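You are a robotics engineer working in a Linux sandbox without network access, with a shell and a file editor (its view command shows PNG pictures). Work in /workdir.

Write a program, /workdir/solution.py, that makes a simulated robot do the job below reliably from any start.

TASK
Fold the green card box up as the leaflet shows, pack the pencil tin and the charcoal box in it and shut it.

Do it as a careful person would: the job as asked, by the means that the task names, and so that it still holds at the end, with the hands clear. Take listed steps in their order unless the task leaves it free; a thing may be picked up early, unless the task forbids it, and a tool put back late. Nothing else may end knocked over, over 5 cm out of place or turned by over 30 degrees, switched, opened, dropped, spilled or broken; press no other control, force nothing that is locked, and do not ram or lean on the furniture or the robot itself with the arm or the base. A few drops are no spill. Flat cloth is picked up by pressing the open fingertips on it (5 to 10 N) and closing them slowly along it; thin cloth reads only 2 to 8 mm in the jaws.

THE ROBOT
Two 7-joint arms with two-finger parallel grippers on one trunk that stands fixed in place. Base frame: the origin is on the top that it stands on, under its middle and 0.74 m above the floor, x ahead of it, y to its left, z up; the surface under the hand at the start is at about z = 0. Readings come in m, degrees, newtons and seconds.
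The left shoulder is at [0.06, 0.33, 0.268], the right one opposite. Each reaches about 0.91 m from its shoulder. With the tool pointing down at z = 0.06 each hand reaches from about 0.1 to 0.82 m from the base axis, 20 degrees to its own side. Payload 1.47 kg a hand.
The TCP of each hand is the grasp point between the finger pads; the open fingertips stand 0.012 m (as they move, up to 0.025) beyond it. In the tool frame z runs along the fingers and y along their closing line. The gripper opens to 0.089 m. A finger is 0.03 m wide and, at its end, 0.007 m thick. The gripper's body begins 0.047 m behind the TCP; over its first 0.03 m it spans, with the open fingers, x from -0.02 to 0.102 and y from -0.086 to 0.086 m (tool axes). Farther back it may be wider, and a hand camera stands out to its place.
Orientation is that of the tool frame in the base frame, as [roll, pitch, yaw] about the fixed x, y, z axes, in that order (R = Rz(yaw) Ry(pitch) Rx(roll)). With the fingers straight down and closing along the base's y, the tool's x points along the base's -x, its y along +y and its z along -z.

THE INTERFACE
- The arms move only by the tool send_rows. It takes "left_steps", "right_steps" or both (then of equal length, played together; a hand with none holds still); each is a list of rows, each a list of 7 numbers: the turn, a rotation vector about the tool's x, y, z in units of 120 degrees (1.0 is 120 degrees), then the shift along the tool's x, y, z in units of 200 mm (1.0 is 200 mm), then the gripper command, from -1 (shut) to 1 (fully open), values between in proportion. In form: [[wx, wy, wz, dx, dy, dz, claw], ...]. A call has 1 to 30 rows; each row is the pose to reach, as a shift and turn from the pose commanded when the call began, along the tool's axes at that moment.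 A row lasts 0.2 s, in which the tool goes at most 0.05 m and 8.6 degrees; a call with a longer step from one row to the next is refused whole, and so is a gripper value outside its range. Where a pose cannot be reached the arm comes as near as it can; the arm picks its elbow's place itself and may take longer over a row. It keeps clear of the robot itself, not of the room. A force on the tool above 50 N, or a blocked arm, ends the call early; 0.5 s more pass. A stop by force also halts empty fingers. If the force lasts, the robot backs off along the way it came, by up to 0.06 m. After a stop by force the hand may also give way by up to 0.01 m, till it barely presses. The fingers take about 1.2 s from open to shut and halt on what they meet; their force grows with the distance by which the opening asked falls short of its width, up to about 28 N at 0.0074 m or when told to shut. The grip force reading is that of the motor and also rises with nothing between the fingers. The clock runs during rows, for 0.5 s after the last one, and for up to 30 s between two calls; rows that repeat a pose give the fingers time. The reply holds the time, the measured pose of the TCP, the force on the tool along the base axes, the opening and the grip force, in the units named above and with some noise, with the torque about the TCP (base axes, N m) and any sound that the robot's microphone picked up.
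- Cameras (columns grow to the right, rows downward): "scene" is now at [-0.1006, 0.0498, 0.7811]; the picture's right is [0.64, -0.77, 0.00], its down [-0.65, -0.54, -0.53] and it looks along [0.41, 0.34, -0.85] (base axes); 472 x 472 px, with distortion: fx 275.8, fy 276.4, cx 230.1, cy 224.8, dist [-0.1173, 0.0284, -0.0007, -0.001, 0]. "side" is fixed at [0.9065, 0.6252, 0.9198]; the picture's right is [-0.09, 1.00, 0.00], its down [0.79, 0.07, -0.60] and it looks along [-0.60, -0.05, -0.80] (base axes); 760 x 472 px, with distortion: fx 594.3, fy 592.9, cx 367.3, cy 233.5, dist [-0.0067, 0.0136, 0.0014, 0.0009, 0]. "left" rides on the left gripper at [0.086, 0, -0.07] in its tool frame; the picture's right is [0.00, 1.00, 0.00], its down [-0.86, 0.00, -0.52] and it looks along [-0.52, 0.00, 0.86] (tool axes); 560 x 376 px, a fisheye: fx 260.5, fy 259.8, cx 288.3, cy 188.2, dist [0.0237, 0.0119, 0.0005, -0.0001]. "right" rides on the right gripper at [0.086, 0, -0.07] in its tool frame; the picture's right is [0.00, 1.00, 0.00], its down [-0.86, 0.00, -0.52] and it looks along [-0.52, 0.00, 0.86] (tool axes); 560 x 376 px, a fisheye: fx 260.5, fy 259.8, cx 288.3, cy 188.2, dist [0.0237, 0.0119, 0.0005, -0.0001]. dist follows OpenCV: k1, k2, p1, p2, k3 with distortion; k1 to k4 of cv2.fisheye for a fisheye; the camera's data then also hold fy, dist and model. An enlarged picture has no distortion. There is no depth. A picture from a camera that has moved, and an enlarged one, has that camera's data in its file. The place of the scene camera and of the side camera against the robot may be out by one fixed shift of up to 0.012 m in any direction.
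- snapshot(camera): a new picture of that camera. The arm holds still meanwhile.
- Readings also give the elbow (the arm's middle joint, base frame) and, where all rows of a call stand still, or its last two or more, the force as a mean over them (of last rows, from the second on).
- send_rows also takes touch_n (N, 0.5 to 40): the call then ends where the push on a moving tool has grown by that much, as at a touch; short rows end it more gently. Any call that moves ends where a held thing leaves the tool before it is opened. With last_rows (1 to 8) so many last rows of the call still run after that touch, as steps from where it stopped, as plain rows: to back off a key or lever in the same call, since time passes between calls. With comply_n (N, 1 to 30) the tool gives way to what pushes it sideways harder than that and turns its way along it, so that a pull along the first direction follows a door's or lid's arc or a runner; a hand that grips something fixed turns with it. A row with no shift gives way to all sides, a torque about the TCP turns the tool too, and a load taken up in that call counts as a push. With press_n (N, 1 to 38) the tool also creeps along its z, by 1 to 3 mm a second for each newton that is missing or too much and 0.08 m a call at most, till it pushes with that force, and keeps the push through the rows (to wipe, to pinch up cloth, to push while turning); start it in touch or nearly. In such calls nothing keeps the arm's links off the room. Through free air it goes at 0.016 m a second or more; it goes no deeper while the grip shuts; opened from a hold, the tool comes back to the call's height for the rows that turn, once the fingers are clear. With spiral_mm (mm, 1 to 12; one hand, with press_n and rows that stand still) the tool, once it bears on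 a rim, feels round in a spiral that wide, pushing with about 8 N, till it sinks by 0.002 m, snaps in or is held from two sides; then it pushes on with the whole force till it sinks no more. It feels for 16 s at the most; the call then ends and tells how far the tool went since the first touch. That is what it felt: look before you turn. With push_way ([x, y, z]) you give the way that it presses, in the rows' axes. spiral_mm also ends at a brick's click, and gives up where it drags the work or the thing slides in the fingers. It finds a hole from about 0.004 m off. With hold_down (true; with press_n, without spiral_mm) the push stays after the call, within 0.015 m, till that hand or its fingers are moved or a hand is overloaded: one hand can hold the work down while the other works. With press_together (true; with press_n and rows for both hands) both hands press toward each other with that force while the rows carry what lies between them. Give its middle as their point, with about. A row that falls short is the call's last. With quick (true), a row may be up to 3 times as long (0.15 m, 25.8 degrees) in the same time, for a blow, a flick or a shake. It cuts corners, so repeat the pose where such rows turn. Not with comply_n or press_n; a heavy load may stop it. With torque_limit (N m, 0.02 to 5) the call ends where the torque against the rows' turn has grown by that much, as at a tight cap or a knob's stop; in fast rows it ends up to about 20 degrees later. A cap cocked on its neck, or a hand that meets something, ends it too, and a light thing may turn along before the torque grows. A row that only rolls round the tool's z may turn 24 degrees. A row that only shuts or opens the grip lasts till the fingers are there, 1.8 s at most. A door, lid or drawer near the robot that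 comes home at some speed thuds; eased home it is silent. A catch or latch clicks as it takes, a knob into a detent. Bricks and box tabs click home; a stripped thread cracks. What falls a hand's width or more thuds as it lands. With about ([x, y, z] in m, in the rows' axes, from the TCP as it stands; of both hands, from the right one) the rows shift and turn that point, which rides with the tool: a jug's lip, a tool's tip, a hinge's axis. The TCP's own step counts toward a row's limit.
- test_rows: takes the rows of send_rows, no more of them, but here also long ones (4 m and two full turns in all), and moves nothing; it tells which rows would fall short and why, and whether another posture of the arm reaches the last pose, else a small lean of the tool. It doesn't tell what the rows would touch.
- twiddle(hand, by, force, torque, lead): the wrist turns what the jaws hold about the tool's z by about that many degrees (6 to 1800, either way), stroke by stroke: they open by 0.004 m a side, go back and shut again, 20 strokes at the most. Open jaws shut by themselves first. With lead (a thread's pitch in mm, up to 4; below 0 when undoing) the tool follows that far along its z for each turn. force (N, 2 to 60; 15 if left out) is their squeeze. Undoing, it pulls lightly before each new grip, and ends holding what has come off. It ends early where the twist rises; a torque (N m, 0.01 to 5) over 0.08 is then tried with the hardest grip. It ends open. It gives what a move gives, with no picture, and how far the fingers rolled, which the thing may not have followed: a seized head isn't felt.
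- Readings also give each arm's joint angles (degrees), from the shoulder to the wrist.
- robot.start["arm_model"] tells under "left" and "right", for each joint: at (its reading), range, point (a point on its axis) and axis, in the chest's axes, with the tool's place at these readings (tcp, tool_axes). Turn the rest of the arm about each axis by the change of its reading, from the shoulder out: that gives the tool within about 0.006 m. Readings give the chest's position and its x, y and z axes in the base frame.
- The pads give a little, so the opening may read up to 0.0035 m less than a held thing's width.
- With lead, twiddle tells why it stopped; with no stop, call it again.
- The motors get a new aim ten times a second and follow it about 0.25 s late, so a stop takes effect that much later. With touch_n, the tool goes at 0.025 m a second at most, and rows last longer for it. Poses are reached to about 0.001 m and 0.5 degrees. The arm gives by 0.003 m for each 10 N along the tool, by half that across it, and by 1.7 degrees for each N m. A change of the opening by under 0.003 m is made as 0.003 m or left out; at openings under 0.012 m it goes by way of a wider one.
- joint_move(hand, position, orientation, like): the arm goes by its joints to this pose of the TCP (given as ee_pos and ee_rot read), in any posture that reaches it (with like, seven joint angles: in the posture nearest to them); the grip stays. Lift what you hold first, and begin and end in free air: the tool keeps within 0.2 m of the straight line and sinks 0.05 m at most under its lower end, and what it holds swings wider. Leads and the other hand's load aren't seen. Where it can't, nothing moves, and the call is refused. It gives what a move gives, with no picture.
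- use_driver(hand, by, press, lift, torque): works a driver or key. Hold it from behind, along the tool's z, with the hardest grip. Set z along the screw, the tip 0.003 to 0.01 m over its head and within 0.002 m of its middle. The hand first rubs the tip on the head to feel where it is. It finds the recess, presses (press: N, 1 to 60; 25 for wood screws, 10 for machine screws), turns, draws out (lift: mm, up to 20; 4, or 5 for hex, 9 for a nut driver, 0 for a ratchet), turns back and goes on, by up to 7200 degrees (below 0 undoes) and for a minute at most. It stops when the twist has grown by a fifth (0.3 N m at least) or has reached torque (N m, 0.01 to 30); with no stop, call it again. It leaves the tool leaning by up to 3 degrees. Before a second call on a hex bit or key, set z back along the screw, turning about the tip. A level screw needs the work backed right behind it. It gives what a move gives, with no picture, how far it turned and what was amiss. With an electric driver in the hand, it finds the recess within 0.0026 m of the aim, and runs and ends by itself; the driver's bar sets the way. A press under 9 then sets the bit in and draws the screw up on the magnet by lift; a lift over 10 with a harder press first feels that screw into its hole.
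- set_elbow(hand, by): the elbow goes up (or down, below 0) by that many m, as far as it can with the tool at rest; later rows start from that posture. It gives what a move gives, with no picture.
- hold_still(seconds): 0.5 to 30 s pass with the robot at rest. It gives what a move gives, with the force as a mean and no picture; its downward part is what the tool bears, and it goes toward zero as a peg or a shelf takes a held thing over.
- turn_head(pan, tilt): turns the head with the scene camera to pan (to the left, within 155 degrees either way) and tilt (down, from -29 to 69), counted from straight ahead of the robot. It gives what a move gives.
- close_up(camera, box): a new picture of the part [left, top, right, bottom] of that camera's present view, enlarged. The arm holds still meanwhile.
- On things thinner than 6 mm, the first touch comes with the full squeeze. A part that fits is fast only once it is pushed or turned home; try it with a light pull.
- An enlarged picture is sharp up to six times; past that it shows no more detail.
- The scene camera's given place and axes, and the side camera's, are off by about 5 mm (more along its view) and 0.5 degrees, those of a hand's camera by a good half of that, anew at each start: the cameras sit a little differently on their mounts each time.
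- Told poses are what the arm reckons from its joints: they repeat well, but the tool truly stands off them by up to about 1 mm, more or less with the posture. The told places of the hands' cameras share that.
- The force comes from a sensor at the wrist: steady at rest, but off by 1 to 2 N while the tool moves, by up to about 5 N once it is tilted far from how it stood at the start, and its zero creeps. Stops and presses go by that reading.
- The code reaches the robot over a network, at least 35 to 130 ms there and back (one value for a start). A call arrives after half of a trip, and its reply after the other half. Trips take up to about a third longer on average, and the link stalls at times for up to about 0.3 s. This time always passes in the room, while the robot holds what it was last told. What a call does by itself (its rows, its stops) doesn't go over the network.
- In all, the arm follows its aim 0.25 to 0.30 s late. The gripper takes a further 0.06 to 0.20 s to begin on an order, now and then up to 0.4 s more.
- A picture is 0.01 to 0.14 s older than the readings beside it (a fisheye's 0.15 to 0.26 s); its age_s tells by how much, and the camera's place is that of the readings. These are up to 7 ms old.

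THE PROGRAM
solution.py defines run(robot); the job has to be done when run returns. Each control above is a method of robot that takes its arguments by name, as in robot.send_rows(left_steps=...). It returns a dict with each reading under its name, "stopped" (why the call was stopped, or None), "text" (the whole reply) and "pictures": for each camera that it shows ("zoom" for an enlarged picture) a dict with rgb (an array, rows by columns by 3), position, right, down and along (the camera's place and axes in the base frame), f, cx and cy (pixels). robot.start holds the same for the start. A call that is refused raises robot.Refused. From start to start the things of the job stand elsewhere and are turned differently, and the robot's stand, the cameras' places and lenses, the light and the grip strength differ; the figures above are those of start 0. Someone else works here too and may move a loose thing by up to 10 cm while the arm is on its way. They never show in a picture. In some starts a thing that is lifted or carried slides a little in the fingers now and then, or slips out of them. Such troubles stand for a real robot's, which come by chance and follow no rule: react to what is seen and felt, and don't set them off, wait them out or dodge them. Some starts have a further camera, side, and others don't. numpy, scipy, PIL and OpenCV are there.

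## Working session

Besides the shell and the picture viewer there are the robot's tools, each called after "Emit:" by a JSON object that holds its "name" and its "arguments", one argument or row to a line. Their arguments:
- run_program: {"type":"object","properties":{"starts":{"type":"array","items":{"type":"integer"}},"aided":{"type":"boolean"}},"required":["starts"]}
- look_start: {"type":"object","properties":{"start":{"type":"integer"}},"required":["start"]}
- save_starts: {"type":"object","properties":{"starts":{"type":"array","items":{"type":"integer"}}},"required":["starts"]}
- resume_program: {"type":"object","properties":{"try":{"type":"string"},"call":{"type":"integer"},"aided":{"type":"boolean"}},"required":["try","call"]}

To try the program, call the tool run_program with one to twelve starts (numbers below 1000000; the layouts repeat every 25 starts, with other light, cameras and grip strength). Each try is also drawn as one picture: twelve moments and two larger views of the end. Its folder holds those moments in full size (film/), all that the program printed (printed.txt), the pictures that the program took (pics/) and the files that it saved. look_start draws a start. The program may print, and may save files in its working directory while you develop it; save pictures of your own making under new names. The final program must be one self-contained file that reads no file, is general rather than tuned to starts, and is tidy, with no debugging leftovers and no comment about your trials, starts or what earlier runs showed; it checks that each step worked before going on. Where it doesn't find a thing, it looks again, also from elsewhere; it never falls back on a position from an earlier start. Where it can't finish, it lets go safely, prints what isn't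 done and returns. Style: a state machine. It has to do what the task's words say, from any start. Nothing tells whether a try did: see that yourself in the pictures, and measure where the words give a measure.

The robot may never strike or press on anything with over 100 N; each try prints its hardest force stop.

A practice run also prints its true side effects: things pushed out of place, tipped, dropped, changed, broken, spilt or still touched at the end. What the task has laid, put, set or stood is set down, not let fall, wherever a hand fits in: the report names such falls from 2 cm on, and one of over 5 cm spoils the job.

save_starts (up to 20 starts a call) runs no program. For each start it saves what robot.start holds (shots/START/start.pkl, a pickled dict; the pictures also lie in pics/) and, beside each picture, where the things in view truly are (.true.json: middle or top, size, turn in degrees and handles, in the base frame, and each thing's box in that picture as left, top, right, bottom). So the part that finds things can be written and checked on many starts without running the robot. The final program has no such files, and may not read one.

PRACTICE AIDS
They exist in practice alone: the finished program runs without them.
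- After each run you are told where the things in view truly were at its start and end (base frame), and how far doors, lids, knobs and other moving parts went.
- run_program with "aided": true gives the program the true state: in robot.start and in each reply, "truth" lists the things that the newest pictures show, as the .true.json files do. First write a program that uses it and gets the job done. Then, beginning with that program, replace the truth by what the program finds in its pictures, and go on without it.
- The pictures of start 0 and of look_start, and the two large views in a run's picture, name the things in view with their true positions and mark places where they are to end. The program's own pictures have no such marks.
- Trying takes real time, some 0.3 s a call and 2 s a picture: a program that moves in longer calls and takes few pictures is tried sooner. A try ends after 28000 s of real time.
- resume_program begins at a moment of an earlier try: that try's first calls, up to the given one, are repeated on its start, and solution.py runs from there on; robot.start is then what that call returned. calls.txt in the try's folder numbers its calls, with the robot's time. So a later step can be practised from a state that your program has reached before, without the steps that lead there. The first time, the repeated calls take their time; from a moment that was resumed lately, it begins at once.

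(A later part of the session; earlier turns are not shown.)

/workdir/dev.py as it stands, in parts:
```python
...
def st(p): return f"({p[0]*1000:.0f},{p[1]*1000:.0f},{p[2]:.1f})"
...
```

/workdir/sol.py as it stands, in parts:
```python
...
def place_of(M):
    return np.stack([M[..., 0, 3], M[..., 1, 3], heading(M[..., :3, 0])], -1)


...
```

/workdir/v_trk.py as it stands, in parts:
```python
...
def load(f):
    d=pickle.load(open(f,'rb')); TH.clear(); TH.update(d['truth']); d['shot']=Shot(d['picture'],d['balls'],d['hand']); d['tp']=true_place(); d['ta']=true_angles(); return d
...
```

```bash
cd /workdir && cat src/55_eyes.py src/50_shot.py; cat dev.py
```

```text
# ---------------------------------------------------------------------------------- keeping track

TABLE_DEPTH = 0.75
ROUGH, FINE = 0.004, 0.0013


def page_points(scale, spacing=0.03):
    return rim(LEAFLET.mean(0) + (LEAFLET - LEAFLET.mean(0)) * scale, spacing)[0]


def item_shape(name):
    length, width, height = ITEMS[name]
    on = [rim(rectangle(length - inset, width - inset, z), spacing)[0]
          for inset, z, spacing in ((0.008, height, 0.014), (0.008, 0.005, 0.035), (0.028, height, 0.01))]
    return np.vstack(on), rim(rectangle(length + 0.026, width + 0.026, height / 2), 0.02)[0]


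def card_shape(angles):
    edge = np.nonzero(OUTLINE.cut & (OUTLINE.points[:, 2] == 0))[0][::4]
    beside = OUTLINE.points[edge] + 0.012 * OUTLINE.outward[edge]
    return card_points(angles, 0.08, inset=0.004), beside[(OUTLINE.panel_at(beside) < 0) & (max(angles.values()) < 10)]


def near_edge(shots):
    """A pose on the table's edge behind the robot, with y across the table."""
    def step(lines):
        strips = [[(x, side * y, 0) for x in np.arange(-0.9, 0.9, 0.04) for y in (0.008, 0.025)] for side in (1, -1)]
        table, floor = (sum(shot.evidence("table", apply(flat(lines), strip)) for shot in shots) for strip in strips)
        return (np.maximum(table, 0) * np.maximum(-floor, 0)).sum(-1)

    lines = np.array([place_of(flat((0, 0, yaw)) @ shift(y=-back)) for yaw in range(-180, 1, 2) for back in np.arange(0.05, 0.5, 0.01)])
    lines = lines[apply(np.linalg.inv(flat(lines)), list(SHOULDER.values()))[..., 1].min(-1) > 0.04]
    scores = in_parts(step, lines, 300)
    return flat(lines[scores > 0.97 * scores.max()].mean(0)) if scores.max() > 8 else None


def table_places(table, step, turns):
    places = np.array([(x, y, 0) for x in np.arange(-0.4, 1, step) for y in np.arange(-1, 1, step)])
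    across = coordinates(np.linalg.inv(table), places)[1]
    places = places[(across > 0) & (across < TABLE_DEPTH) & (norm(places) < 1.05)]
    return np.vstack([places + [0, 0, yaw] for yaw in turns])


def find_leaflet(shots, table):
    """The leaflet's place, or None: a white page on the table that faces the robot and has green pictures on it."""
    places = table_places(table, 0.04, range(0, 360, 15))
    places = places[(Room.to_robot(apply(flat(places), page_points(1, 0.1))).min(-1) > 0.03) & (dot(flat(places)[:, :3, 1], places * [1, 1, 0]) > 0)]
    pictures, found = np.vstack([page_points(scale, 0.015) for scale in np.arange(0.1, 0.9, 0.1)]), []
    for place, _ in locate(shots[2:], "leaflet", (page_points(0.94), page_points(1.1)), places, (0.04, 15), 8):
        place, score = locate(shots, "leaflet", (page_points(0.97), page_points(1.04)), grid(place, (0.04, 6), (0.01, 2)), (0.01, 2))[0]
        if 0.04 < max((shot.evidence("card", apply(flat(place), pictures)) > 0).mean() for shot in shots[2:]) < 0.5:
            found.append((place, score))
    place, score = max(found, key=lambda entry: entry[1], default=(None, 0))
    return place if score > 0.45 else None


class Eyes:
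    """What is known of the box and the loose things, and the looks that keep it up to date."""

    def __init__(self, arms):
        self.arms, arms.clutter = arms, self.solid_points
        self.place, self.angles, self.items = None, dict.fromkeys(PANELS, 0.0), {}
        self.mounts, self.covariance = np.zeros(12), np.diag(SPREADS ** 2)
        self.taken, self.tied = set(), None

    def box(self):
        """The box's pose; while a hand holds it, it goes where that hand goes."""
        if not self.tied:
            return flat(self.place)
        hand, position = self.tied
        return flat(self.place + (self.arms.pose(hand)[:3, 3] - position) * [1, 1, 0])

    def tie(self, hand):
        if self.place is not None:
            self.place = place_of(self.box())
        self.tied = (hand, self.arms.pose(hand)[:3, 3]) if hand else None

    def state(self):
        return np.r_[place_of(self.box()), list(self.angles.values()), self.mounts]

    def knows_camera(self, hand):
        return np.diag(self.covariance)[MOUNT[hand]][3:].max() < 0.0015 ** 2

    def loose(self):
        return {name: place for name, place in self.items.items() if name not in self.taken}

    def solid_points(self, without=None, above=-1.0):
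        points = [np.array([[9.0, 0, 0.05]])]
        if self.place is not None:
            points.append(apply(self.box(), card_points(self.angles, 0.03)))
        points += [apply(flat(place), rim(rectangle(*ITEMS[name]), 0.02)[0]) for name, place in self.loose().items() if name != without]
        return np.vstack([part[part[:, 2] > above] for part in points])

    # -- taking pictures

    def screens(self):
        """Balls that cover the robot, its load and the leaflet."""
        sets = [fixed_balls(), *map(self.arms.balls, HANDS)]
        if self.arms.loaded:
            sets.append((apply(self.arms.pose(self.arms.loaded), LOAD), np.full(len(LOAD), LOAD_RADIUS)))
        if self.arms.room:
            page = apply(self.arms.room.leaflet, np.vstack([page_points(scale) for scale in (0.9, 0.7, 0.5, 0.3, 0.1)]))
            sets.append((page, np.full(len(page), 0.024)))
        return joined(*sets)

    def shot(self, camera):
        shot = Shot(self.arms.call("snapshot", camera=camera)["pictures"][camera], self.screens(), camera if camera in HANDS else None)
        shot.camera = camera_of(shot, np.r_[np.zeros(ANGLES.stop), self.mounts])
        return shot

    def sight(self, M, points, screens):
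        """From 0 to 1, how well the camera of a hand at this pose sees the points."""
        camera = M @ HAND_CAMERA
        x, y, z = coordinates(np.linalg.inv(camera), points)
        seen = (abs(np.arctan2(x, z)) < 0.95) & (abs(np.arctan2(y, z)) < 0.66) & ~hidden(camera[:3, 3], points, screens)
        return (seen * np.minimum(1, 0.2 / norm(points - camera[:3, 3])) ** 0.5).mean()

    def glance(self, points):
        """Pictures from the hands that see something of the points from where they are."""
        return [self.shot(hand) for hand in HANDS if self.sight(self.arms.pose(hand), points, self.screens()) > 0.12]

    def view(self, points, earlier=()):
        """Takes a free hand to where its camera sees the points well, and otherwise than in the earlier shots."""
        arms, options, count, random = self.arms, [], 400, self.arms.random
        middle, size = points.mean(0), norm(points - points.mean(0)).max()
        for hand in (hand for hand in HANDS if hand != arms.busy):
            width, other = arms.opening[hand], arms.balls(OTHER[hand])
            lean = np.maximum(0, random.uniform(-40, 40, count))
            R = rz(heading(middle - SHOULDER[hand])) @ ry(-lean) @ down(random.uniform(-140, 140, count) * cos(2 * lean))
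            aims = middle + random.normal(0, 0.05, (count, 3)) * [1, 1, 0]
            distance = random.uniform(0.18, 0.3 + size, (count, 1))
            poses = pose(R, aims - distance * (R @ HAND_CAMERA[:3, 2]) - R @ HAND_CAMERA[:3, 3])
            poses = poses[(poses[:, 2, 3] > 0.1) & (poses[:, 2, 3] < TRAVEL_Z)]
            free = arms.clearance(hand, poses, width, self.solid_points(), other if arms.busy else None)
            for M in poses[(free > MARGINS + 0.005).all(-1)]:
                mine = posture(hand, M, width)[:2]
                worth = self.sight(M, points, joined(fixed_balls(), other, mine)) - 0.3 * (apart(mine, other) < MARGINS[-1])
                worth += 0.2 * (self.knows_camera(hand) or any(shot.hand == hand for shot in earlier))
                worth += 0.005 * min([70] + [gap(shot.told, M @ HAND_CAMERA)[1] for shot in earlier if shot.hand])
                options.append((worth - 0.004 * rows_between(polar(hand, arms.aim[hand]), polar(hand, M)), hand, M))
        for _, hand, M in sorted(options, key=lambda option: -option[0])[:20:5]:
            try:
                arms.travel(hand, M, arms.opening[hand])
                return self.shot(hand)
            except Cramped:
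                continue
        raise Failed("no hand finds a place to look from")

    # -- finding things

    def survey(self):
        """Finds the table's edge, the leaflet and the blank with the head's camera, then looks closely at all things."""
        arms, shots = self.arms, [self.shot(camera) for camera in (*HANDS, "scene")]
        pan, tilt = arms.reading["head pan, tilt"]
        for turn in (35, -35, 70, -70, None):
            table = near_edge(shots[2:])
            leaflet = None if table is None else find_leaflet(shots, table)
            if leaflet is not None:
                break
            if turn is None:
                raise Failed("the table and the leaflet are not to be seen")
            arms.call("turn_head", pan=float(np.clip(pan + turn, -150, 150)), tilt=float(min(tilt, 60)))
            shots.append(self.shot("scene"))
        arms.room = Room(table, TABLE_DEPTH, flat(leaflet))
        for shot in shots:
            shot.balls = joined(shot.balls, some(self.screens(), len(shot.balls[1])))
        self.place = locate(shots, "card", card_shape(self.angles), table_places(table, 0.04, range(0, 360, 15)), (0.04, 15), 6)[0][0]
        arms.room.covers(apply(self.box(), rectangle(0.27, 0.37)))
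        self.spot_items(shots)
        shots += self.look_at_box(within=0.0008, shots=shots[:2])
        for name in ITEMS:
            if name not in self.items:
                self.find_item(name, shots)

    def track(self, shots, worked, slack):
        """Fits the box to the pictures: from where it should be, else from wherever nearby there is green in its shape."""
        def fit_from(state, slack, loose=(), **options):
            doubt = np.zeros(len(SPREADS))
            doubt[PLACE], doubt[ANGLES], doubt[[CREASE[name] for name in loose]] = slack * SPREADS[PLACE], SPREADS[ANGLES], 5
            return Fit(shots, state, self.covariance + np.diag(doubt ** 2), **options)

        state, creases = self.state(), sets_of(worked)[0] if worked else []
        loose = creases[:1] if worked == "front wall" else creases
        fit = fit_from(state, slack, loose)
        if not fit.sure() or fit.spreads[:2].max() > ROUGH or fit.found.mean() < 0.72:
            places = np.vstack([grid(state[PLACE] + [0, 0, turn], (0.14, 40), (0.02, 10)) for turn in (0, 180)[:1 + (state[ANGLES].max() < 10)]])
            for place, _ in locate(shots, "card", card_shape(self.angles), places, (0.02, 10), 2):
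                other = fit_from(np.r_[place, state[PLACE.stop:]], slack + 1, loose)
                fit = other if other.score > fit.score + 8 else fit
        if worked:
            for start in (fit.state, state):
                other = fit_from(swing(shots, start, worked), slack, creases, reaches=(9, 6, 4, 3, 3))
                fit = other if other.score > fit.score + 6 else fit
                if norm(fit.state[:2] - state[:2]) < 0.005:
                    break
        return fit

    def look_at_box(self, worked=None, within=ROUGH, slack=1.0, shots=None, views=4):
        """Finds the box to within that distance, and the angles of the creases that were worked on. Returns its shots.
        Without further views it only makes the best of what the hands see from where they are."""
        for attempt in range(views + 1):
            points = apply(self.box(), np.vstack([card_points(self.angles, 0.06), card_points(self.angles, 0.008, [worked or "floor"])]))
            shots = shots + [self.view(points, shots)] if attempt else shots or self.glance(points)
            if not shots:
                continue
            fit = self.track(shots, worked, slack)
            if not fit.sure() and attempt and len(shots) > 1 and (last := self.track(shots[-1:], worked, slack)).sure():
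                fit, shots = last, shots[-1:]
            if not fit.sure():
                continue
            self.tie(self.tied and self.tied[0])
            self.place = fit.state[PLACE]
            shown = not worked or (fit.spreads[CREASE[worked]] < 2.5 and fit.count(worked)[0] > max(3, fit.count(worked)[1])
                                   and abs(fit.state[CREASE[worked]] - self.angles[worked]) < 15)
            self.angles.update({name: fit.state[CREASE[name]] for name in (sets_of(worked)[0] if worked else [])})
            if fit.spreads[:2].max() < within and fit.spreads[2] < 500 * within and shown or attempt > 2:
                self.mounts, self.covariance = fit.state[ANGLES.stop:], fit.covariance.copy()
                self.covariance[ANGLES] = self.covariance[:, ANGLES] = 0
                self.spot_items(shots)
                return shots
        if views:
            raise Failed("the box is not to be seen")
        return shots

    def spot_items(self, shots):
        """Takes note of the loose things that these pictures show."""
        for name in ITEMS:
            if name not in self.taken:
                self.spot_item(name, shots, self.items.get(name), 0.72)

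    def spot_item(self, name, shots, near=None, least=0.52):
        """Tells whether one of the pictures shows the thing, near that place or anywhere, and takes note of it."""
        room, found = self.arms.room, []
        places = table_places(np.linalg.inv(room.table), 0.02, range(0, 180, 30)) if near is None else grid(near, (0.14, 90), (0.02, 30))
        places = places[(room.to_leaflet(places * [1, 1, 0]) > 0.015) & (room.to_robot(places * [1, 1, 0]) > 0.01)]
        for shot in shots:
            eye = shot.camera[:3, 3]
            if len(steep := places[norm(places[:, :2] - eye[:2]) < 1.6 * eye[2]]):
                place, score = locate([shot], name, item_shape(name), steep, (0.02, 30), 3)[0]
                if score > least:
                    found.append((score - 0.3 * norm(eye - place * [1, 1, 0]), place))
        if found:
            self.items[name] = max(found, key=lambda entry: entry[0])[1]
            room.covers(apply(flat(self.items[name]), rectangle(*ITEMS[name][:2])))
        return bool(found)

    def find_item(self, name, shots):
        """Looks for a thing all over the table, each time at the nearest part that the pictures haven't shown."""
        room, last = self.arms.room, self.items.get(name, self.place) * [1, 1, 0]
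        spots = table_places(np.linalg.inv(room.table), 0.03, [0])
        spots = spots[(room.to_furniture(spots) > 0.03) & (room.to_robot(spots) > 0.02)]
        for _ in range(7):
            if self.spot_item(name, shots):
                return
            shown = sum(shot.evidence("anything", spots) * np.minimum(1, 0.3 / norm(spots - shot.camera[:3, 3])) ** 2 for shot in shots)
            spot = spots[np.argmin(norm(spots - last) + 0.5 * np.minimum(shown, 2))]
            shots = shots + [self.view(spots[norm(spots - spot) < 0.12], shots)]
        raise Failed(f"the {name} is not to be seen")

# ---------------------------------------------------------------------------------- pictures

HAND_CAMERA = pose(np.array([[0, 1, 0], [-0.856, 0, -0.517], [-0.517, 0, 0.856]]).T, (0.086, 0, -0.07))

WOOD = np.array([1.19, 1, 0.72])
# How much a colour looks like each thing's: above 0 it does. red and blue are ratios to green.
LOOKS = {
    "card": lambda red, blue, green: np.minimum(0.88 + 9 / green - red, 0.85 - blue) / 0.09,
    "pencil tin": lambda red, blue, green: np.minimum(blue + 0.3 * red - 1.29, np.minimum(red - 0.5, 1.4 - red)) / 0.12,
    "charcoal box": lambda red, blue, green: np.minimum((red - 1.08 - 48 / (green + 16)) / 0.12, (0.72 - blue) / 0.08),
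    "leaflet": lambda red, blue, green: np.minimum(np.minimum(blue - 0.5 * red - 0.24, red - 0.85) / 0.05, (green - 70) / 30),
    "table": lambda red, blue, green: (1.43 - red) / 0.14,
    "bare wood": lambda red, blue, green: np.minimum(1.5 - red, red - 1) / 0.08,
    "anything": lambda red, blue, green: green,
}


def fixed_balls():
    """Balls that cover the mast, the arms' columns and their base plates."""
    parts = MAST + PLUGS + list(COLUMN.values())
    balls = np.array([(*centre, radius) for a, b, radius in parts for centre in np.linspace(a, b, int(norm(np.subtract(b, a)) / radius) + 2)])
    return balls[balls[:, 2] < 0.55, :3], balls[balls[:, 2] < 0.55, 3]


def joined(*sets):
    return np.vstack([balls[0] for balls in sets]), np.concatenate([balls[1] for balls in sets])


def hidden(eye, points, balls):
    """Whether a ball stands between the eye and each point. Balls at the eye itself don't count."""
    centres, radii = balls[0] - eye, balls[1]
    far = norm(centres) > np.maximum(radii + 0.005, 0.055)
    rays = points - eye
    along = np.clip(unit(rays) @ centres[far].T, 0, norm(rays)[..., None])
    return (dot(centres, centres)[far] - 2 * along * (unit(rays) @ centres[far].T) + along ** 2 < radii[far] ** 2).any(-1)


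def balanced(rgb):
    """The picture without its colour cast, as told by the well-lit wood of the table."""
    ratios = (rgb / rgb[..., 1:2])[(rgb[..., 1] > 110) & (rgb[..., 0] < 250)]
    wood = ratios[(abs(ratios - WOOD) < (0.16, 1, 0.12)).all(-1) & (ratios[:, 0] - ratios[:, 2] > 0.3)]
    return rgb * np.float32(WOOD / np.median(wood, 0)) if len(wood) > 2000 else rgb


class Shot:
    """A picture, its camera's pose, and the balls of the robot that may hide things in it."""

    def __init__(self, picture, balls, hand=None):
        self.picture, self.balls, self.hand = picture, balls, hand
        axes = Rotation.from_matrix(np.array([picture["right"], picture["down"], picture["along"]]).T).as_matrix()
        self.told = self.camera = pose(axes, picture["position"])
        self.colours = np.moveaxis(balanced(cv2.GaussianBlur(picture["rgb"].astype(np.float32), (0, 0), 0.7) + 6), -1, 0)
        self.charts = {}

    def sample(self, pixels):
        """Red, green and blue at the pixels."""
        return np.array([map_coordinates(plane, np.moveaxis(pixels, -1, 0)[::-1], order=1, mode="nearest") for plane in self.colours])

    def chart(self, thing):
        """From -1 to 1, how much each pixel looks like the thing; 0 where it is too dark or shows the robot."""
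        if thing not in self.charts:
            red, green, blue = self.colours
            chart = np.clip(LOOKS[thing](red / green, blue / green, green), -1, 1) * np.clip(self.colours.max(0) / 15 - 1, 0, 1)
            if thing in ITEMS and self.hand:
                chart = cv2.morphologyEx(chart, cv2.MORPH_CLOSE, np.ones((13, 13)))
            rays, turns = self.balls[0] - self.camera[:3, 3], np.arange(0, 360, 20)[:, None]
            for ray, radius in zip(rays, self.balls[1]):
                if norm(ray) > max(radius + 0.005, 0.055) and dot(unit(ray), self.camera[:3, 2]) > 0.3:
                    across = unit(np.cross(ray, UP + 0.01))
                    ring = ray + (cos(turns) * across + sin(turns) * np.cross(unit(ray), across)) * radius / np.sqrt(1 - radius ** 2 / dot(ray, ray))
                    cv2.fillConvexPoly(chart, cv2.convexHull(self.project(ring + self.camera[:3, 3])[0].astype(np.int32)), 0)
            self.charts[thing] = chart
        return self.charts[thing]

    def evidence(self, thing, points):
        """The same for points in the room; 0 where they are out of the picture."""
        pixels, seen = self.project(points)
        column, row = np.moveaxis(np.round(pixels * seen[..., None]).astype(int), -1, 0)
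        return self.chart(thing)[row, column] * seen

    def project(self, points, camera=None):
        """Columns and rows of the points, and whether they are in the picture."""
        picture, k = self.picture, self.picture.get("dist")
        x, y, z = coordinates(np.linalg.inv(self.camera if camera is None else camera), points)
        off_axis = np.arctan2(np.hypot(x, y), z)
        if picture.get("model") == "fisheye":
            scale = off_axis * np.polyval([*k[::-1], 1], off_axis ** 2) / (np.hypot(x, y) + 1e-12)
            u, v, inside = x * scale, y * scale, off_axis < 1.1
        else:
            u, v, inside = x / np.maximum(z, 0.01), y / np.maximum(z, 0.01), off_axis < 0.93
            if k is not None:
                r2 = np.minimum(u * u + v * v, 2)
                scale = np.polyval([k[4], k[1], k[0], 1], r2)
                u, v = (u * scale + 2 * k[2] * u * v + k[3] * (r2 + 2 * u * u), v * scale + k[2] * (r2 + 2 * v * v) + 2 * k[3] * u * v)
        pixels = np.stack([picture["f"] * u + picture["cx"], picture.get("fy", picture["f"]) * v + picture["cy"]], -1)
        return pixels, inside & ((pixels > 2) & (pixels < np.array(picture["rgb"].shape[1::-1]) - 3)).all(-1)


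def grid(place, reach, step):
    """Places round this one; reach and step are each a length and an angle."""
    counts = np.round(np.divide(reach, step)).astype(int)[[0, 0, 1]]
    return place + (np.argwhere(np.ones(2 * counts + 1)) - counts) * np.array(step)[[0, 0, 1]]


def likeness(shot, thing, shape, places):
    """Up to 1, how well a thing at each place suits the picture; shape is (points on it, points beside it)."""
    on, beside = (shot.evidence(thing, apply(flat(places), points)) for points in shape)
    return on.mean(-1) - np.maximum(beside, 0).sum(-1) / max(1, beside.shape[-1])


def locate(shots, thing, shape, places, step, count=1):
    """The places, refined from the best of these, at which a thing suits the pictures best; each with its score."""
    def scores(part):
        return sum(likeness(shot, thing, shape, part) for shot in shots)

    found, rough = [], in_parts(scores, places, 300)
    for _ in range(count):
        best = places[np.argmax(rough)]
        rough[(norm((places - best) * [1, 1, 0]) < 3 * step[0]) & (abs(wrap(places[:, 2] - best[2])) < 3 * step[1])] = -np.inf
        for scale in (0.5, 0.25, 0.12):
            around = grid(best, np.multiply(step, 2 * scale), np.multiply(step, scale))
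            fine = scores(around)
            best = around[fine >= fine.max() - 1e-6].mean(0)
        found.append((best, fine.max()))
    return sorted(found, key=lambda entry: -entry[1])

"""development wrapper: logging, aided eyes, pickles for resuming"""
import sys,os,pickle,time,inspect,traceback
sys.path.insert(0,'/workdir')
import numpy as np, sol
from sol import *
from geo import boxpose
np.set_printoptions(precision=3,suppress=True,linewidth=250)
TH={}; N=[0]; JOB=[None]; T0=time.time()
NAME={'lid flap':'flap','right lid wing':'right wing','left lid wing':'left wing'}
def note(r):
    for t in r.get('truth') or []: TH[t['name'].replace('green card box ','')]=t
def true_angles(): return {NAME.get(n,n):t['now'] for n,t in TH.items() if 'now' in t}
def true_place():
    c,a=boxpose(TH); y=TH['green card box']['yaw']; a=np.degrees(a)
    return np.array([*c,y+np.clip(wrap(a-y),-.5,.5)])
def pl(t): return np.array([*t['centre'][:2],t['yaw']])
ab=lambda n:''.join(w[0] for w in n.split()).upper()
last={}
def changed():
    out=[]
    for n,v in sorted(true_angles().items()):
        if abs(v-last.get(n,0))>0.9: out.append(f'{ab(n)}={v:.0f}'); last[n]=v
    return ' '.join(out)
def st(p): return f"({p[0]*1000:.0f},{p[1]*1000:.0f},{p[2]:.1f})"
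_call=Arms.call
def call(self,control,**k):
    r=_call(self,control,**k); N[0]+=1; note(r)
    fr=[f for f in inspect.stack(0) if f.filename.endswith('sol.py')]
    who=[f for f in fr if f.function not in('call','move','wait','grip','lift','follow','arrive','shot','straighten','glance','<listcomp>')]
    tag='<'.join(f.function for f in who[:2])+f':{who[0].lineno}' if who else ''
    h=[x for x in HANDS if x+'_steps' in k]; s=f"  {N[0]} t={self.reading['time']:.0f} {control[:4]} {tag}"
    if h: LAST[0]=h[0]
    h=LAST[0]; j=JOB[0]
    if j and j.eyes.place is not None and control in('send_rows','hold_still'):
        Bi=np.linalg.inv(j.eyes.box()); M=self.pose(h); w=self.width(h); t=apply(Bi@M,[tip_offset(w)])[0]*1000
        el=norm(posture(h,M,w)[0]-self.balls(h)[0]).max()*1000
        s+=f" {h[0]} tip={np.round(t,1)} F={np.round(Bi[:3,:3]@self.force(h),1)} w={w*1000:.1f}"+(f" el={el:.0f}" if el>40 else '')
        if self.busy and self.busy!=h: s+=f" O={np.round(Bi[:3,:3]@self.force(self.busy)).astype(int)}"
    if TH: s+=' '+changed()
    for kk in r:
        if 'out of reach' in kk or kk=='heard': s+=f' !!{kk[:12]} {str(r[kk])[:70]}'
    if r.get('stopped') and 'as much as' not in r['stopped']: s+=' STOP '+r['stopped'][11:90]
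    print(s); return r
LAST=['left']
Arms.call=call
_shot=Eyes.shot
def shot(self,camera):
    s=_shot(self,camera); s.n=N[0]; return s
Eyes.shot=shot
_track=Eyes.track
def track(self,shots,worked,slack):
    t=time.process_time(); before=(self.state(),self.covariance.copy()); fit=_track(self,shots,worked,slack)
    pickle.dump(dict(shots=[(s.n,s.picture,s.balls,s.hand) for s in shots],prior=before,worked=worked,slack=slack,truth=dict(TH),fit=fit.state),open(f'trk_{N[0]:03d}_{len(shots)}.pkl','wb'))
    print(f"  {N[0]} trk {''.join((s.hand or 's')[0] for s in shots)} {st(fit.state)} n={fit.found.sum()} f={fit.found.mean():.2f} sd={fit.spreads[:2].max()*1000:.1f},{fit.spreads[2]:.2f}",*[f"{ab(w)}={fit.state[CREASE[w]]:.0f}~{fit.spreads[CREASE[w]]:.1f}{tuple(map(int,fit.count(w)))}" for w in (sol.sets_of(worked)[0][:2] if worked else [])],f"{time.process_time()-t:.0f}s")
    return fit
Eyes.track=track
_look=Eyes.look_at_box
def look(self,*a,**k):
    r=_look(self,*a,**k)
    if TH:
        d=place_of(np.linalg.inv(flat(true_place()))@self.box()); ta=true_angles()
        print(f"  {N[0]} ERR {st(d)}",*[f"{ab(n)}{self.angles[n]-v:+.0f}" for n,v in ta.items() if abs(self.angles[n]-v)>3.5],*[n[0]+st(ierr(self,n)) for n in self.loose() if n in TH and norm(ierr(self,n)[:2])>.005])
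    return r
Eyes.look_at_box=look
def ierr(e,n):
    d=place_of(np.linalg.inv(flat(pl(TH[n])))@flat(e.items[n])); d[2]=(d[2]+90)%180-90; return d
_spot=Eyes.spot_item
def spot(self,name,shots,near=None,*a):
    r=_spot(self,name,shots,near,*a)
    if inspect.stack(0)[1].function!='spot_items':
        pickle.dump(dict(shots=[(s.n,s.picture,s.balls,s.hand,s.camera) for s in shots],name=name,near=near,truth=dict(TH)),open(f'itm_{N[0]:03d}.pkl','wb'))
        print(f"  {N[0]} item {name[0]} {st(self.items[name]) if r else 'none'}",*(['ERR',st(ierr(self,name)),f"z={TH[name]['centre'][2]*1000:.0f} tilt={TH[name].get('tilt')}"] if r and name in TH else []))
    return r
Eyes.spot_item=spot
def dump(job,state):
    a=job.arms; keepers=(a.robot,a.reading); a.robot=None; a.reading={k:v for k,v in a.reading.items() if k!='pictures'}
    pickle.dump((job,state.__name__,N[0],dict(TH)),open(f'job_{N[0]:03d}.pkl','wb')); a.robot,a.reading=keepers
def main(robot,eyes=None,resume=None,until=None,tries=None,hook=None):
    note(robot.start)
    if eyes: sol.Eyes=eyes
    if tries: sol.TRIES=tries
    if resume:
        job,name,N[0],th=pickle.load(open(resume,'rb')); TH.update({**th,**TH}); job.arms.robot=robot; state=getattr(job,name)
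    else: job=Job(robot); state=job.survey
    JOB[0]=job
    if hook: state=hook(job) or state
    while state:
        name=state.__name__; S=job.hands.station
        if name=='choose': dump(job,state)
        elif S and name in('crease','pack','shift_box','clear'):
            print(f"# {N[0]} t={job.arms.reading['time']:.0f} {name} {job.hands.obstacle() or ''} [{S.name}] v{[x.needs[0].points[0].tolist() for x in STAGES[S.name]].index(S.stage.needs[0].points[0].tolist())} by {S.hands[1]} room={S.room*1000:.0f} at {st(place_of(job.eyes.box()))}"+(f" -> {st(S.place)}" if len(S.route)>1 else ''))
        if until and until in job.done: break
        try:
            state=state()
            if name=='check': print('# OK',S.name,round(job.eyes.angles[S.name]),*(['true',round(true_angles().get(S.name,-1))] if TH else []))
        except Failed as f:
            print(f'# TROUBLE at {N[0]} in {name}:',f); state=job.after(f)
        except Exception:
            print('# CRASH',traceback.format_exc()[-900:]); break
    print('# END missing',sum(job.remaining(),[]),f"t={job.arms.reading['time']:.0f} calls={N[0]} wall={time.time()-T0:.0f} cpu={time.process_time():.0f}")
def quiet(robot,**k):
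    """full log to a file, only the headlines to the report"""
    import io,contextlib
    with open('log.txt','w',buffering=1) as f, contextlib.redirect_stdout(f): main(robot,**k)
    L=[l.strip() for l in open('log.txt') if l.startswith(('# TROUBLE','# END','# CRASH'))]
    print('\n'.join(x[:120] for x in L[-4:]))
```

View /workdir/runs/075_start118/film.png

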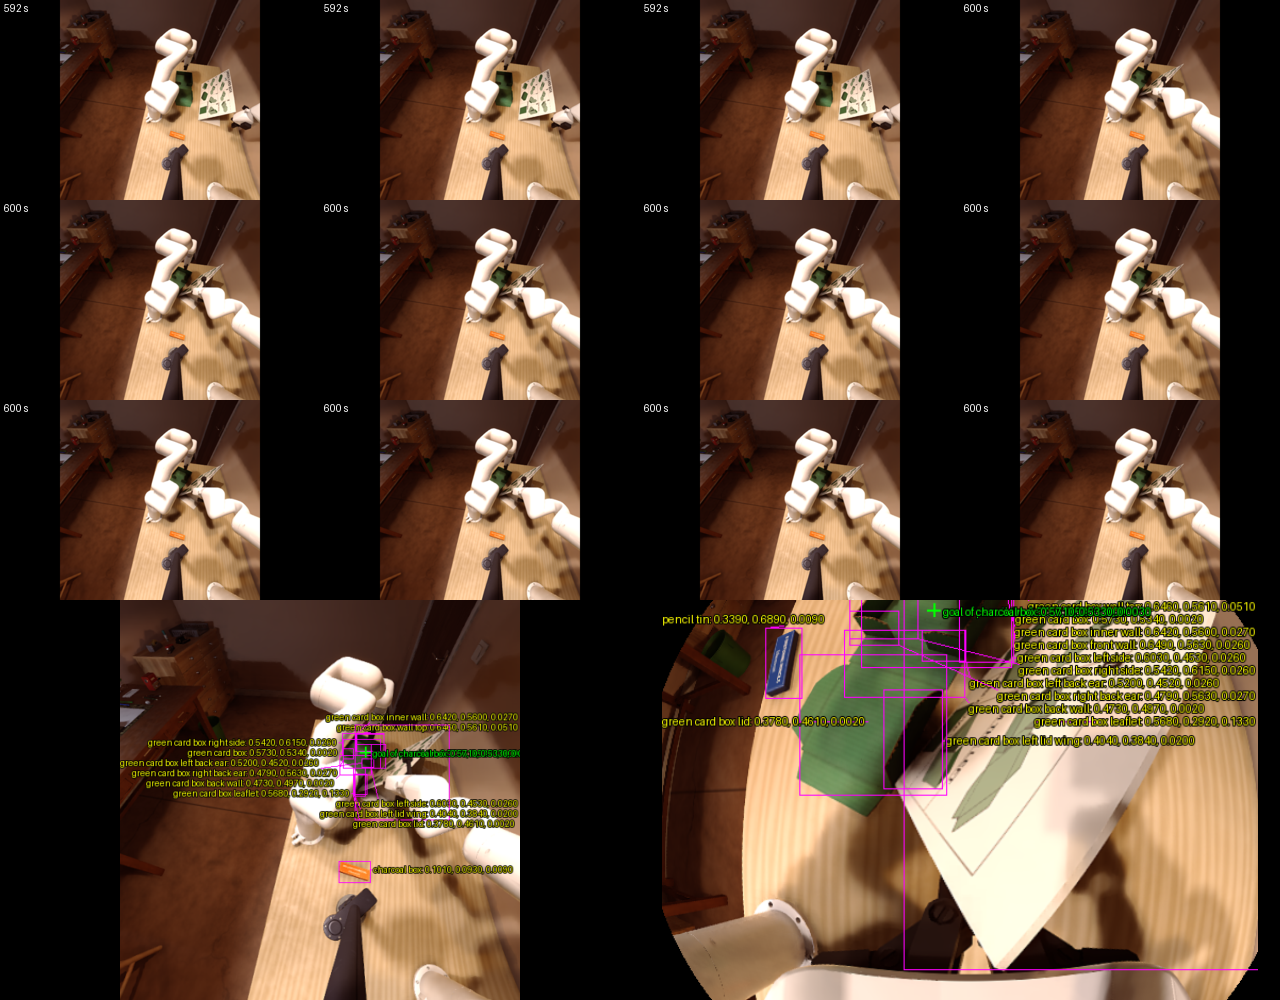

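```bash
cd /workdir && cat solution.py | head -40; cat lg.sh; ./lg.sh 073_start118 318 345 220; ls runs/073_start118 | head -30; sed -n 326,332p runs/073_start118/calls.txt | cut -c1-300
```

```text
import numpy as np
from PIL import Image
def run(robot):
    def show(r): print(r['time'],np.round(r['right_ft_force']),r['right_joint angles'],r['right_ee_pos'],[(t['centre'],t['yaw']) for t in r.get('truth',[]) if t['name']=='green card box'])
    show(robot.start); P=[]
    for c in ('scene','right'):
        r=robot.snapshot(camera=c); show(r); P.append(Image.fromarray(r['pictures'][c]['rgb']))
    for k in range(3): show(robot.hold_still(seconds=0.5))
    m=Image.new('RGB',(1032,472)); m.paste(P[0],(0,0)); m.paste(P[1],(472,0)); m.save('/tmp/a.png')
#!/bin/bash
# lg.sh run from to : calls of a log; lg.sh run : headlines
if [ -z "$2" ]; then grep '^#' /workdir/runs/$1/log.txt | sed 's/ room=/ r/; s/^# //' | cut -c1-130; else awk -v a=$2 -v b=$3 '{n=($1=="#")?last:$1; last=n; if(n>=a&&n<=b) print}' /workdir/runs/$1/log.txt | sed 's/  */ /g; s/ send / /; s/<crease//; s/\[ /[/g; s/ \]/]/g' | cut -c1-${4:-150}; fi
 318 t=582 take_wall<slide:1796 l tip=[-0.3 -78.3 29.1] F=[0.2 0. 0.3] w=35.3 
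 319 t=584 take_wall<slide:1799 l tip=[-0.2 -78.6 29.6] F=[0.3 -0. 0.4] w=9.6 IW=98
 320 t=588 slide<shift_box:1825 l tip=[-0.2 -78.5 28.4] F=[0.3 0.5 0.3] w=9.6 
 321 t=591 leave_wall<slide:1806 l tip=[-0.1 -78.5 28.9] F=[0.3 0.5 0.1] w=34.8 IW=96
 322 t=592 leave_wall<slide:1807 l tip=[0.1 -79.2 94.8] F=[0.3 0.4 0.1] w=34.8 
 323 t=592 snap look_at_box<shift_box:1453 
 323 trk l (551,480,134.9) n=153 f=0.83 sd=0.4,0.13 0s
 323 ERR (0,0,-0.1)
# 323 t=592 crease [right wing] v0 by left room=24 at (551,480,134.9)
 324 t=594 go<travel:918 r tip=[-245.8 474. 178.2] F=[-0.3 1.3 0.9] w=0.0 el=44 
 325 t=595 set_ go<travel:918 
 326 t=597 go<travel:918 r tip=[-156.4 431. 228.8] F=[-0. 1.3 0.2] w=0.0 el=42 
 327 t=598 set_ go<travel:918 
 328 t=599 go<travel:918 r tip=[-49.6 297.4 192.2] F=[-9.9 12.1 40.4] w=0.0 
 329 t=600 go<travel:918 r tip=[-44.8 289.4 193.4] F=[-2.5 -0.6 -2.] w=0.0 STOP row 2 (right hand): the force on the tool passed its limit at 61 N (the reading
# TROUBLE at 329 in crease: the right arm was stopped: stopped in row 2 (right hand): the force on the tool passed its limit at 61 N (the readings are from after the stop); the commanded pose is now the measured one
 330 t=601 let_go<recover:2139 l tip=[1.8 -79.8 94.4] F=[0.1 0.4 0.5] w=34.8 
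 331 t=602 let_go<recover:2139 r tip=[-43.4 289.6 192.3] F=[-0.1 0.4 0.3] w=0.0 
 332 t=602 snap look_at_box<recover:1453 
 333 t=602 snap look_at_box<recover:1453 
 333 trk lr (573,540,106.5) n=305 f=0.82 sd=0.4,0.14 RW=-2~1.6(27, 0) 1s
 333 ERR (1,1,-0.0)
# 333 t=602 shift_box [right wing] v0 by left room=24 at (573,540,106.5) -> (573,460,121.5)
 334 t=607 go<travel:918 l tip=[0.5 -77.6 89.8] F=[-0.3 0.4 -0.1] w=34.8 
 335 t=607 snap look_at_box<approach:1453 
 336 t=607 snap look_at_box<approach:1453 
 336 trk lr (573,539,106.5) n=347 f=0.81 sd=0.3,0.11 0s
 336 ERR (0,0,0.0)
 337 t=609 approach<take_wall:1547 l tip=[0.6 -78.2 90.7] F=[-0.2 0.5 0.2] w=34.8 
 338 t=612 take_wall<slide:1796 l tip=[-0. -77.8 30.] F=[0. 0.4 0.3] w=34.8 
 339 t=614 take_wall<slide:1799 l tip=[-0. -78. 30.1] F=[0.1 0.4 0.1] w=9.6 IW=98
 340 t=617 slide<shift_box:1825 l tip=[-0. -78. 29.9] F=[0.7 0.6 0.2] w=9.6 
 341 t=619 leave_wall<slide:1806 l tip=[-0.1 -78.1 30.4] F=[0.1 0.4 0.2] w=35.3 IW=96
 342 t=621 leave_wall<slide:1807 l tip=[-0.1 -77.9 95.9] F=[0.1 0.5 0.] w=35.3 
 343 t=621 snap look_at_box<shift_box:1453 
 344 t=621 snap look_at_box<shift_box:1453 
 344 trk lr (570,463,120.9) n=288 f=0.68 sd=0.4,0.13 1s
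 344 ERR (3,-0,0.4)
# 344 t=621 crease [right wing] v0 by left room=24 at (570,463,120.9)
 345 t=623 go<travel:918 r tip=[4. 253.2 100.7] F=[-0.6 0.5 0.4] w=0.0 
calls.txt
film
film.png
itm_061.pkl
itm_467.pkl
itm_483.pkl
itm_498.pkl
itm_507.pkl
itm_528.pkl
itm_549.pkl
job_011.pkl
job_045.pkl
job_054.pkl
job_071.pkl
job_083.pkl
job_119.pkl
job_124.pkl
job_158.pkl
job_174.pkl
job_183.pkl
job_207.pkl
job_221.pkl
job_258.pkl
job_269.pkl
job_299.pkl
job_304.pkl
job_323.pkl
job_333.pkl
job_344.pkl
job_368.pkl
326 596.6 s send_rows
327 597.6 s set_elbow
328 599.4 s send_rows
329 600.4 s send_rows
330 601.2 s send_rows
331 602.1 s send_rows
332 602.2 s snapshot
```

```bash
cd /workdir && cat runs/075_start118/printed.txt | head -30; cat runs/074_start118/printed.txt | head -40; cat fk.py d_way.py
```

```text
599.4 [ -2. -16.  40.] [85.2, 14.8, -25.0, 120.7, -9.5, 7.5, 28.4] [0.3653, 0.2225, 0.2113] [([0.573, 0.534, 0.002], 111.0)]
Traceback (most recent call last):
  File "solution.py", line 7, in run
    r=robot.snapshot(camera=c); show(r); P.append(Image.fromarray(r['pictures'][c]['rgb']))
                                ~~~~^^^
  File "solution.py", line 4, in show
    def show(r): print(r['time'],np.round(r['right_ft_force']),r['right_joint angles'],r['right_ee_pos'],[(t['centre'],t['yaw']) for t in r.get('truth',[]) if t['name']=='green card box'])
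                       ~^^^^^^^^
KeyError: 'time'
[354.  83. 238.] [ 83. -10. -27. 135. -16.  27.  24.] [-0. -0.  0.] [-0. -0.  0.]
[357. 110. 226.] [ 83.  -4. -27. 134. -15.  22.  24.] [-0. -0.  0.] [-0. -0.  0.]
[359. 137. 214.] [ 83.   1. -26. 131. -13.  17.  24.] [-0. -0.  0.] [-0. -0.  0.]
[359. 165. 203.] [ 83.   6. -25. 129. -12.  12.  26.] [-0. -0.  0.] [-0. -0.  0.]
[359. 193. 191.] [ 83.  12. -23. 126.  -9.   8.  26.] [-0. -0.  0.] [-0. -0.  0.]
[358. 221. 179.] [ 86.  18. -25. 122.  -6.   5.  26.] [-0. -0.  0.] [-0. -0.  0.]
[359. 244. 159.] [ 85.  24. -24. 120.  -6.  -2.  25.] [ 0. -0.  0.] [-0. -0.  0.]
[360. 266. 137.] [ 84.  30. -23. 117.  -6.  -8.  24.] [-0. -0.  0.] [-0. -0.  0.]
[362. 288. 118.] [ 85.  36. -23. 113.  -6. -13.  23.] [-0. -0.  0.] [-0. -0.  0.]
"""resume a job pickle on the kinematic stand-in"""
import sys,pickle,os; sys.path.insert(0,'/workdir')
import dev; from dev import *; from geo import truth
src=open('/workdir/fake.py').read().split("r=Fake(")[0]; exec(src)
def load(path):
    job,name,n,th=pickle.load(open(path,'rb')); TH.update(th); N[0]=n
    r=Fake(0); r.r=dict(job.arms.reading); r.r={k:v for k,v in r.r.items() if k not in('truth','heard') and 'reach' not in k}; r.r['stopped']=None; r.M={h:job.arms.pose(h) for h in HANDS}; job.arms.robot=r; JOB[0]=job
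    job.eyes.__class__=E
    return job
import sys,io,contextlib; from fk import *
_gw=Arms.give_way; _way=Arms.way; OUT=sys.stdout
def P(*a): print(*a,file=OUT)
def pq(h,M): q=polar(h,M); return np.round(q*[1,100,100,1,1,1]).astype(int)
def way(self,hand,goal,width,others,*a):
    t=time.time(); r=_way(self,hand,goal,width,others,*a)
    c=self.clearance(hand,np.array([self.aim[hand],goal]),width,self.clutter(),others,np.array([self.joints(hand),solve(hand,goal)]))
    P(' way',hand,pq(hand,self.aim[hand]),'->',pq(hand,goal),'ok' if r else 'NONE','alone' if others is None else '',*([] if r else [np.round(c*1000).astype(int).clip(-99,99).tolist()]),f'{time.time()-t:.1f}s'); return r
def gw(self,hand,balls,*a):
    P('give_way',hand,'other at',pq(OTHER[hand],self.aim[OTHER[hand]]),len(balls[0])); diag(self,hand,balls); return _gw(self,hand,balls,*a)
def diag(self,hand,balls):
    now, width, other = polar(hand, self.aim[hand]), self.opening[hand], self.balls(OTHER[hand])
    rests = np.array(list(itertools.product(MIRROR[hand][0] * np.arange(-135, 76, 10), (0.25, 0.32, 0.4, 0.5, 0.6),(0.2, TRAVEL_Z), [0], [0], {np.clip(now[5], -140, 140), now[5] / 2})))
    poses = from_polar(hand, rests); c=self.clearance(hand, poses, width, self.clutter(), other); good=(c>MARGINS+.003).all(-1)
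    away=in_parts(lambda part: apart(posture(hand, part, width), balls), poses, 50)
    i=np.argmax(np.where(good,away,-1)); j=np.argmax(away)
    P('  good',good.sum(),'az',rests[good,0].min(),rests[good,0].max(),'best away',round(away[i]*1000),rests[i,:3],'any',round(away[j]*1000),rests[j,:3],'tcp',balls[0][-1])
Arms.way=way; Arms.give_way=gw
job=load(sys.argv[1]); state=job.choose
with contextlib.redirect_stdout(io.StringIO()):
    for k in range(int(sys.argv[2]) if len(sys.argv)>2 else 2):
        P('#',state.__name__,job.hands.station and job.hands.station.name)
        try: state=state()
        except Failed as f: P('FAILED',f); break
```

```bash
cd /workdir && export OMP_NUM_THREADS=1 && cat > /tmp/lf.py <<'E'
import sys,glob,pickle; sys.path.insert(0,'/workdir')
from dev import *
for f in sorted(glob.glob(f'/workdir/runs/{sys.argv[1]}/job_*.pkl')):
    job,name,n,th=pickle.load(open(f,'rb')); t=th.get('leaflet')
    print(n, t and (t['centre'],t['yaw']), st(place_of(job.arms.room.leaflet)))
E
python /tmp/lf.py 073_start118 | uniq -f1; ls runs/073_start118 | grep -v pkl; cat runs/073_start118/printed.txt
```

```text
11 ([0.55, 0.147, 0.133], -151.0) (550,152,-150.0)
323 ([0.554, 0.121, 0.133], -145.0) (550,152,-150.0)
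333 ([0.57, 0.315, 0.133], -173.0) (550,152,-150.0)
368 ([0.618, 0.265, 0.133], -153.0) (550,152,-150.0)
431 ([0.631, 0.253, 0.133], -149.0) (550,152,-150.0)
517 ([0.632, 0.234, 0.133], -147.0) (550,152,-150.0)
calls.txt
film
film.png
log.txt
pics
printed.txt
solution.py
# TROUBLE at 329 in crease: the right arm was stopped: stopped in row 2 (right hand): the force on the tool passed its l
# TROUBLE at 507 in pack: the charcoal box has been moved
# TROUBLE at 594 in shift_box: the box is not to be seen
# END missing [] t=1243 calls=682 wall=1853 cpu=131
```

View /workdir/runs/073_start118/film.png

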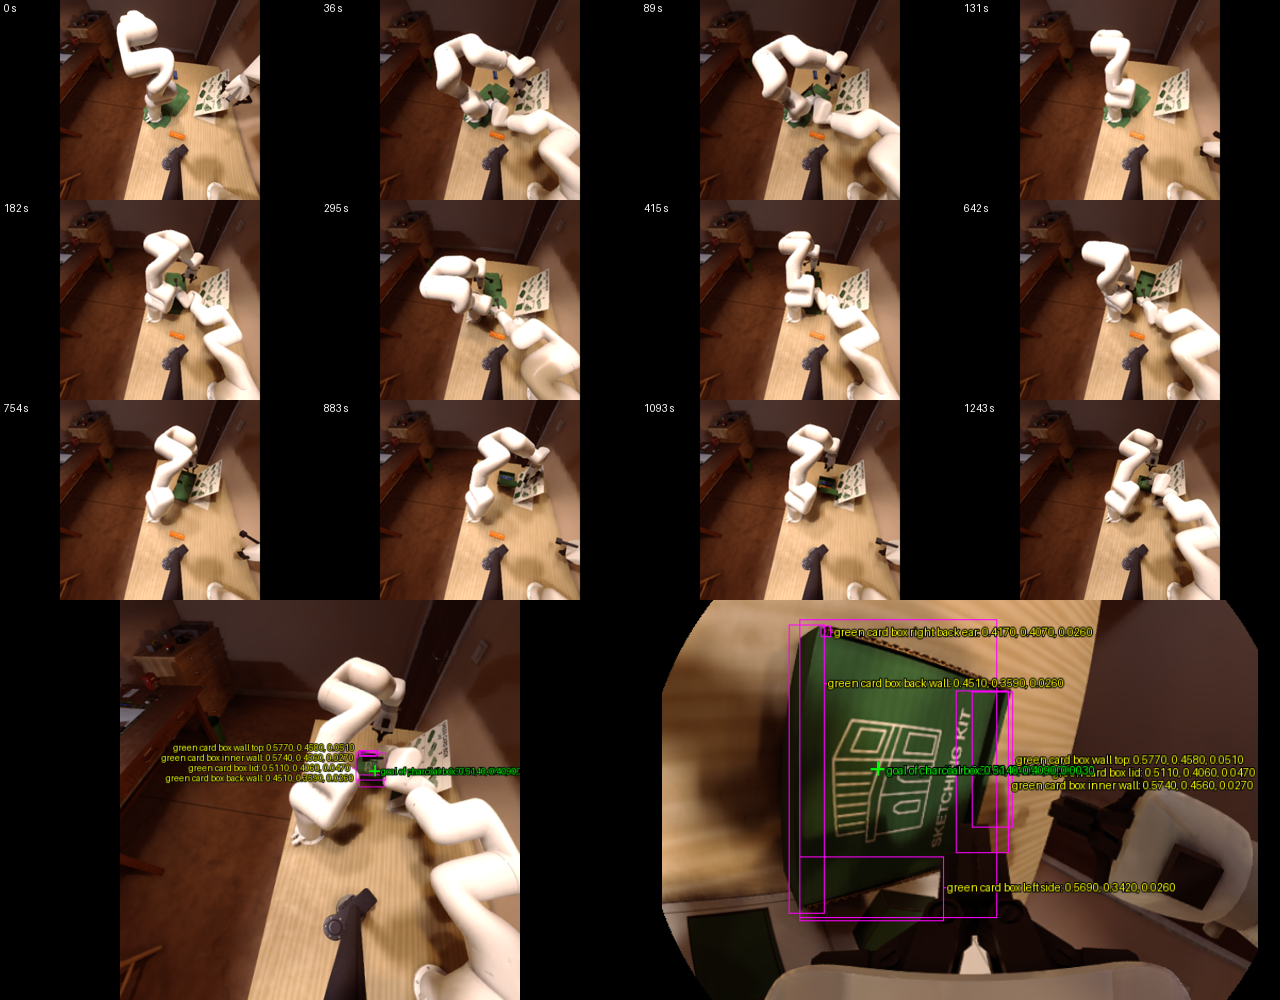

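```bash
cd /workdir && export OMP_NUM_THREADS=1 && for n in 108 109 110 111 112 113 114 115 116 117; do echo "== $n"; python /tmp/lf.py 073_start$n | uniq -f1; done; ./lg.sh 073_start118 299 322 200
```

```text
== 108
11 ([0.467, 0.089, 0.133], -123.0) (465,84,-123.0)
== 109
8 ([0.472, 0.162, 0.133], -129.0) (476,165,-129.5)
== 110
10 ([0.694, 0.276, 0.133], -121.0) (689,274,-121.2)
== 111
10 ([0.614, 0.291, 0.133], -138.0) (622,290,-138.3)
== 112
15 ([0.502, 0.094, 0.133], -143.0) (508,82,-143.2)
487 ([0.51, 0.101, 0.133], -143.0) (508,82,-143.2)
== 113
9 ([0.382, 0.127, 0.133], -140.0) (385,128,-139.8)
== 114
11 ([0.399, 0.173, 0.133], -139.0) (412,179,-138.8)
143 ([0.417, 0.175, 0.133], -137.0) (412,179,-138.8)
== 115
9 ([0.457, 0.069, 0.133], -144.0) (459,68,-143.9)
== 116
7 ([0.49, 0.197, 0.133], -144.0) (490,195,-143.7)
547 ([0.499, 0.193, 0.133], -142.0) (490,195,-143.7)
== 117
13 ([0.378, 0.055, 0.133], -144.0) (381,50,-144.0)
622 ([0.384, 0.048, 0.133], -145.0) (381,50,-144.0)
 299 t=547 snap look_at_box<check:1453 
 299 trk lr (390,503,142.3) n=261 f=0.88 sd=0.3,0.09 LW=94~0.3(82, 6) 1s
 299 ERR (1,0,0.1)
# OK left wing 94 true 93
 300 t=552 release<choose:1585 r tip=[-2.5 251.5 87.8] F=[0.2 0.7 0.3] w=0.0 el=49 
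 301 t=553 hold release<choose:1586 r tip=[-1.7 251.4 88.] F=[0.2 0.5 0.1] w=0.0 el=50 
 302 t=555 release<choose:1586 r tip=[2.9 247. 110.5] F=[0. 0.3 0.2] w=0.0 el=52 
 303 t=555 snap look_at_box<choose:1453 
 304 t=555 snap look_at_box<choose:1453 
 304 trk lr (390,502,142.6) n=314 f=0.86 sd=0.4,0.10 0s
 304 ERR (1,-0,0.1)
# 304 t=555 shift_box [right wing] v0 by left room=24 at (390,502,142.6) -> (550,482,135.1)
 305 t=561 go<give_way:918 r tip=[-53.8 338.4 155.7] F=[-0.2 0.3 0.2] w=0.0 el=45 
 306 t=562 set_ go<give_way:918 
 307 t=565 go<give_way:918 r tip=[-198.9 386.7 243.2] F=[0.5 0.2 0.9] w=0.0 el=161 
 308 t=566 set_ go<give_way:918 
 309 t=567 set_ go<give_way:918 
 310 t=569 go<give_way:918 r tip=[-221.6 361.5 245.3] F=[-0.2 0.7 0.4] w=0.0 el=42 
 311 t=570 set_ go<give_way:918 
 312 t=572 go<give_way:918 r tip=[-365.1 480.5 174.7] F=[0.2 0.1 0.5] w=0.0 el=50 
 313 t=573 set_ go<give_way:918 
 314 t=576 go<travel:918 l tip=[-54.7 2.5 88.1] F=[-0. 0.5 0.] w=35.3 
 315 t=577 go<travel:918 l tip=[-0.4 -78.8 90.] F=[0.3 0.5 0.5] w=35.3 
 316 t=577 snap look_at_box<approach:1453 
 316 trk l (390,503,142.5) n=119 f=0.68 sd=0.5,0.17 0s
 316 ERR (2,-1,-0.1)
 317 t=578 approach<take_wall:1547 l tip=[-0.8 -78.7 89.2] F=[0.2 0.4 0.2] w=35.3 
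 318 t=582 take_wall<slide:1796 l tip=[-0.3 -78.3 29.1] F=[0.2 0. 0.3] w=35.3 
 319 t=584 take_wall<slide:1799 l tip=[-0.2 -78.6 29.6] F=[0.3 -0. 0.4] w=9.6 IW=98
 320 t=588 slide<shift_box:1825 l tip=[-0.2 -78.5 28.4] F=[0.3 0.5 0.3] w=9.6 
 321 t=591 leave_wall<slide:1806 l tip=[-0.1 -78.5 28.9] F=[0.3 0.5 0.1] w=34.8 IW=96
 322 t=592 leave_wall<slide:1807 l tip=[0.1 -79.2 94.8] F=[0.3 0.4 0.1] w=34.8 
```

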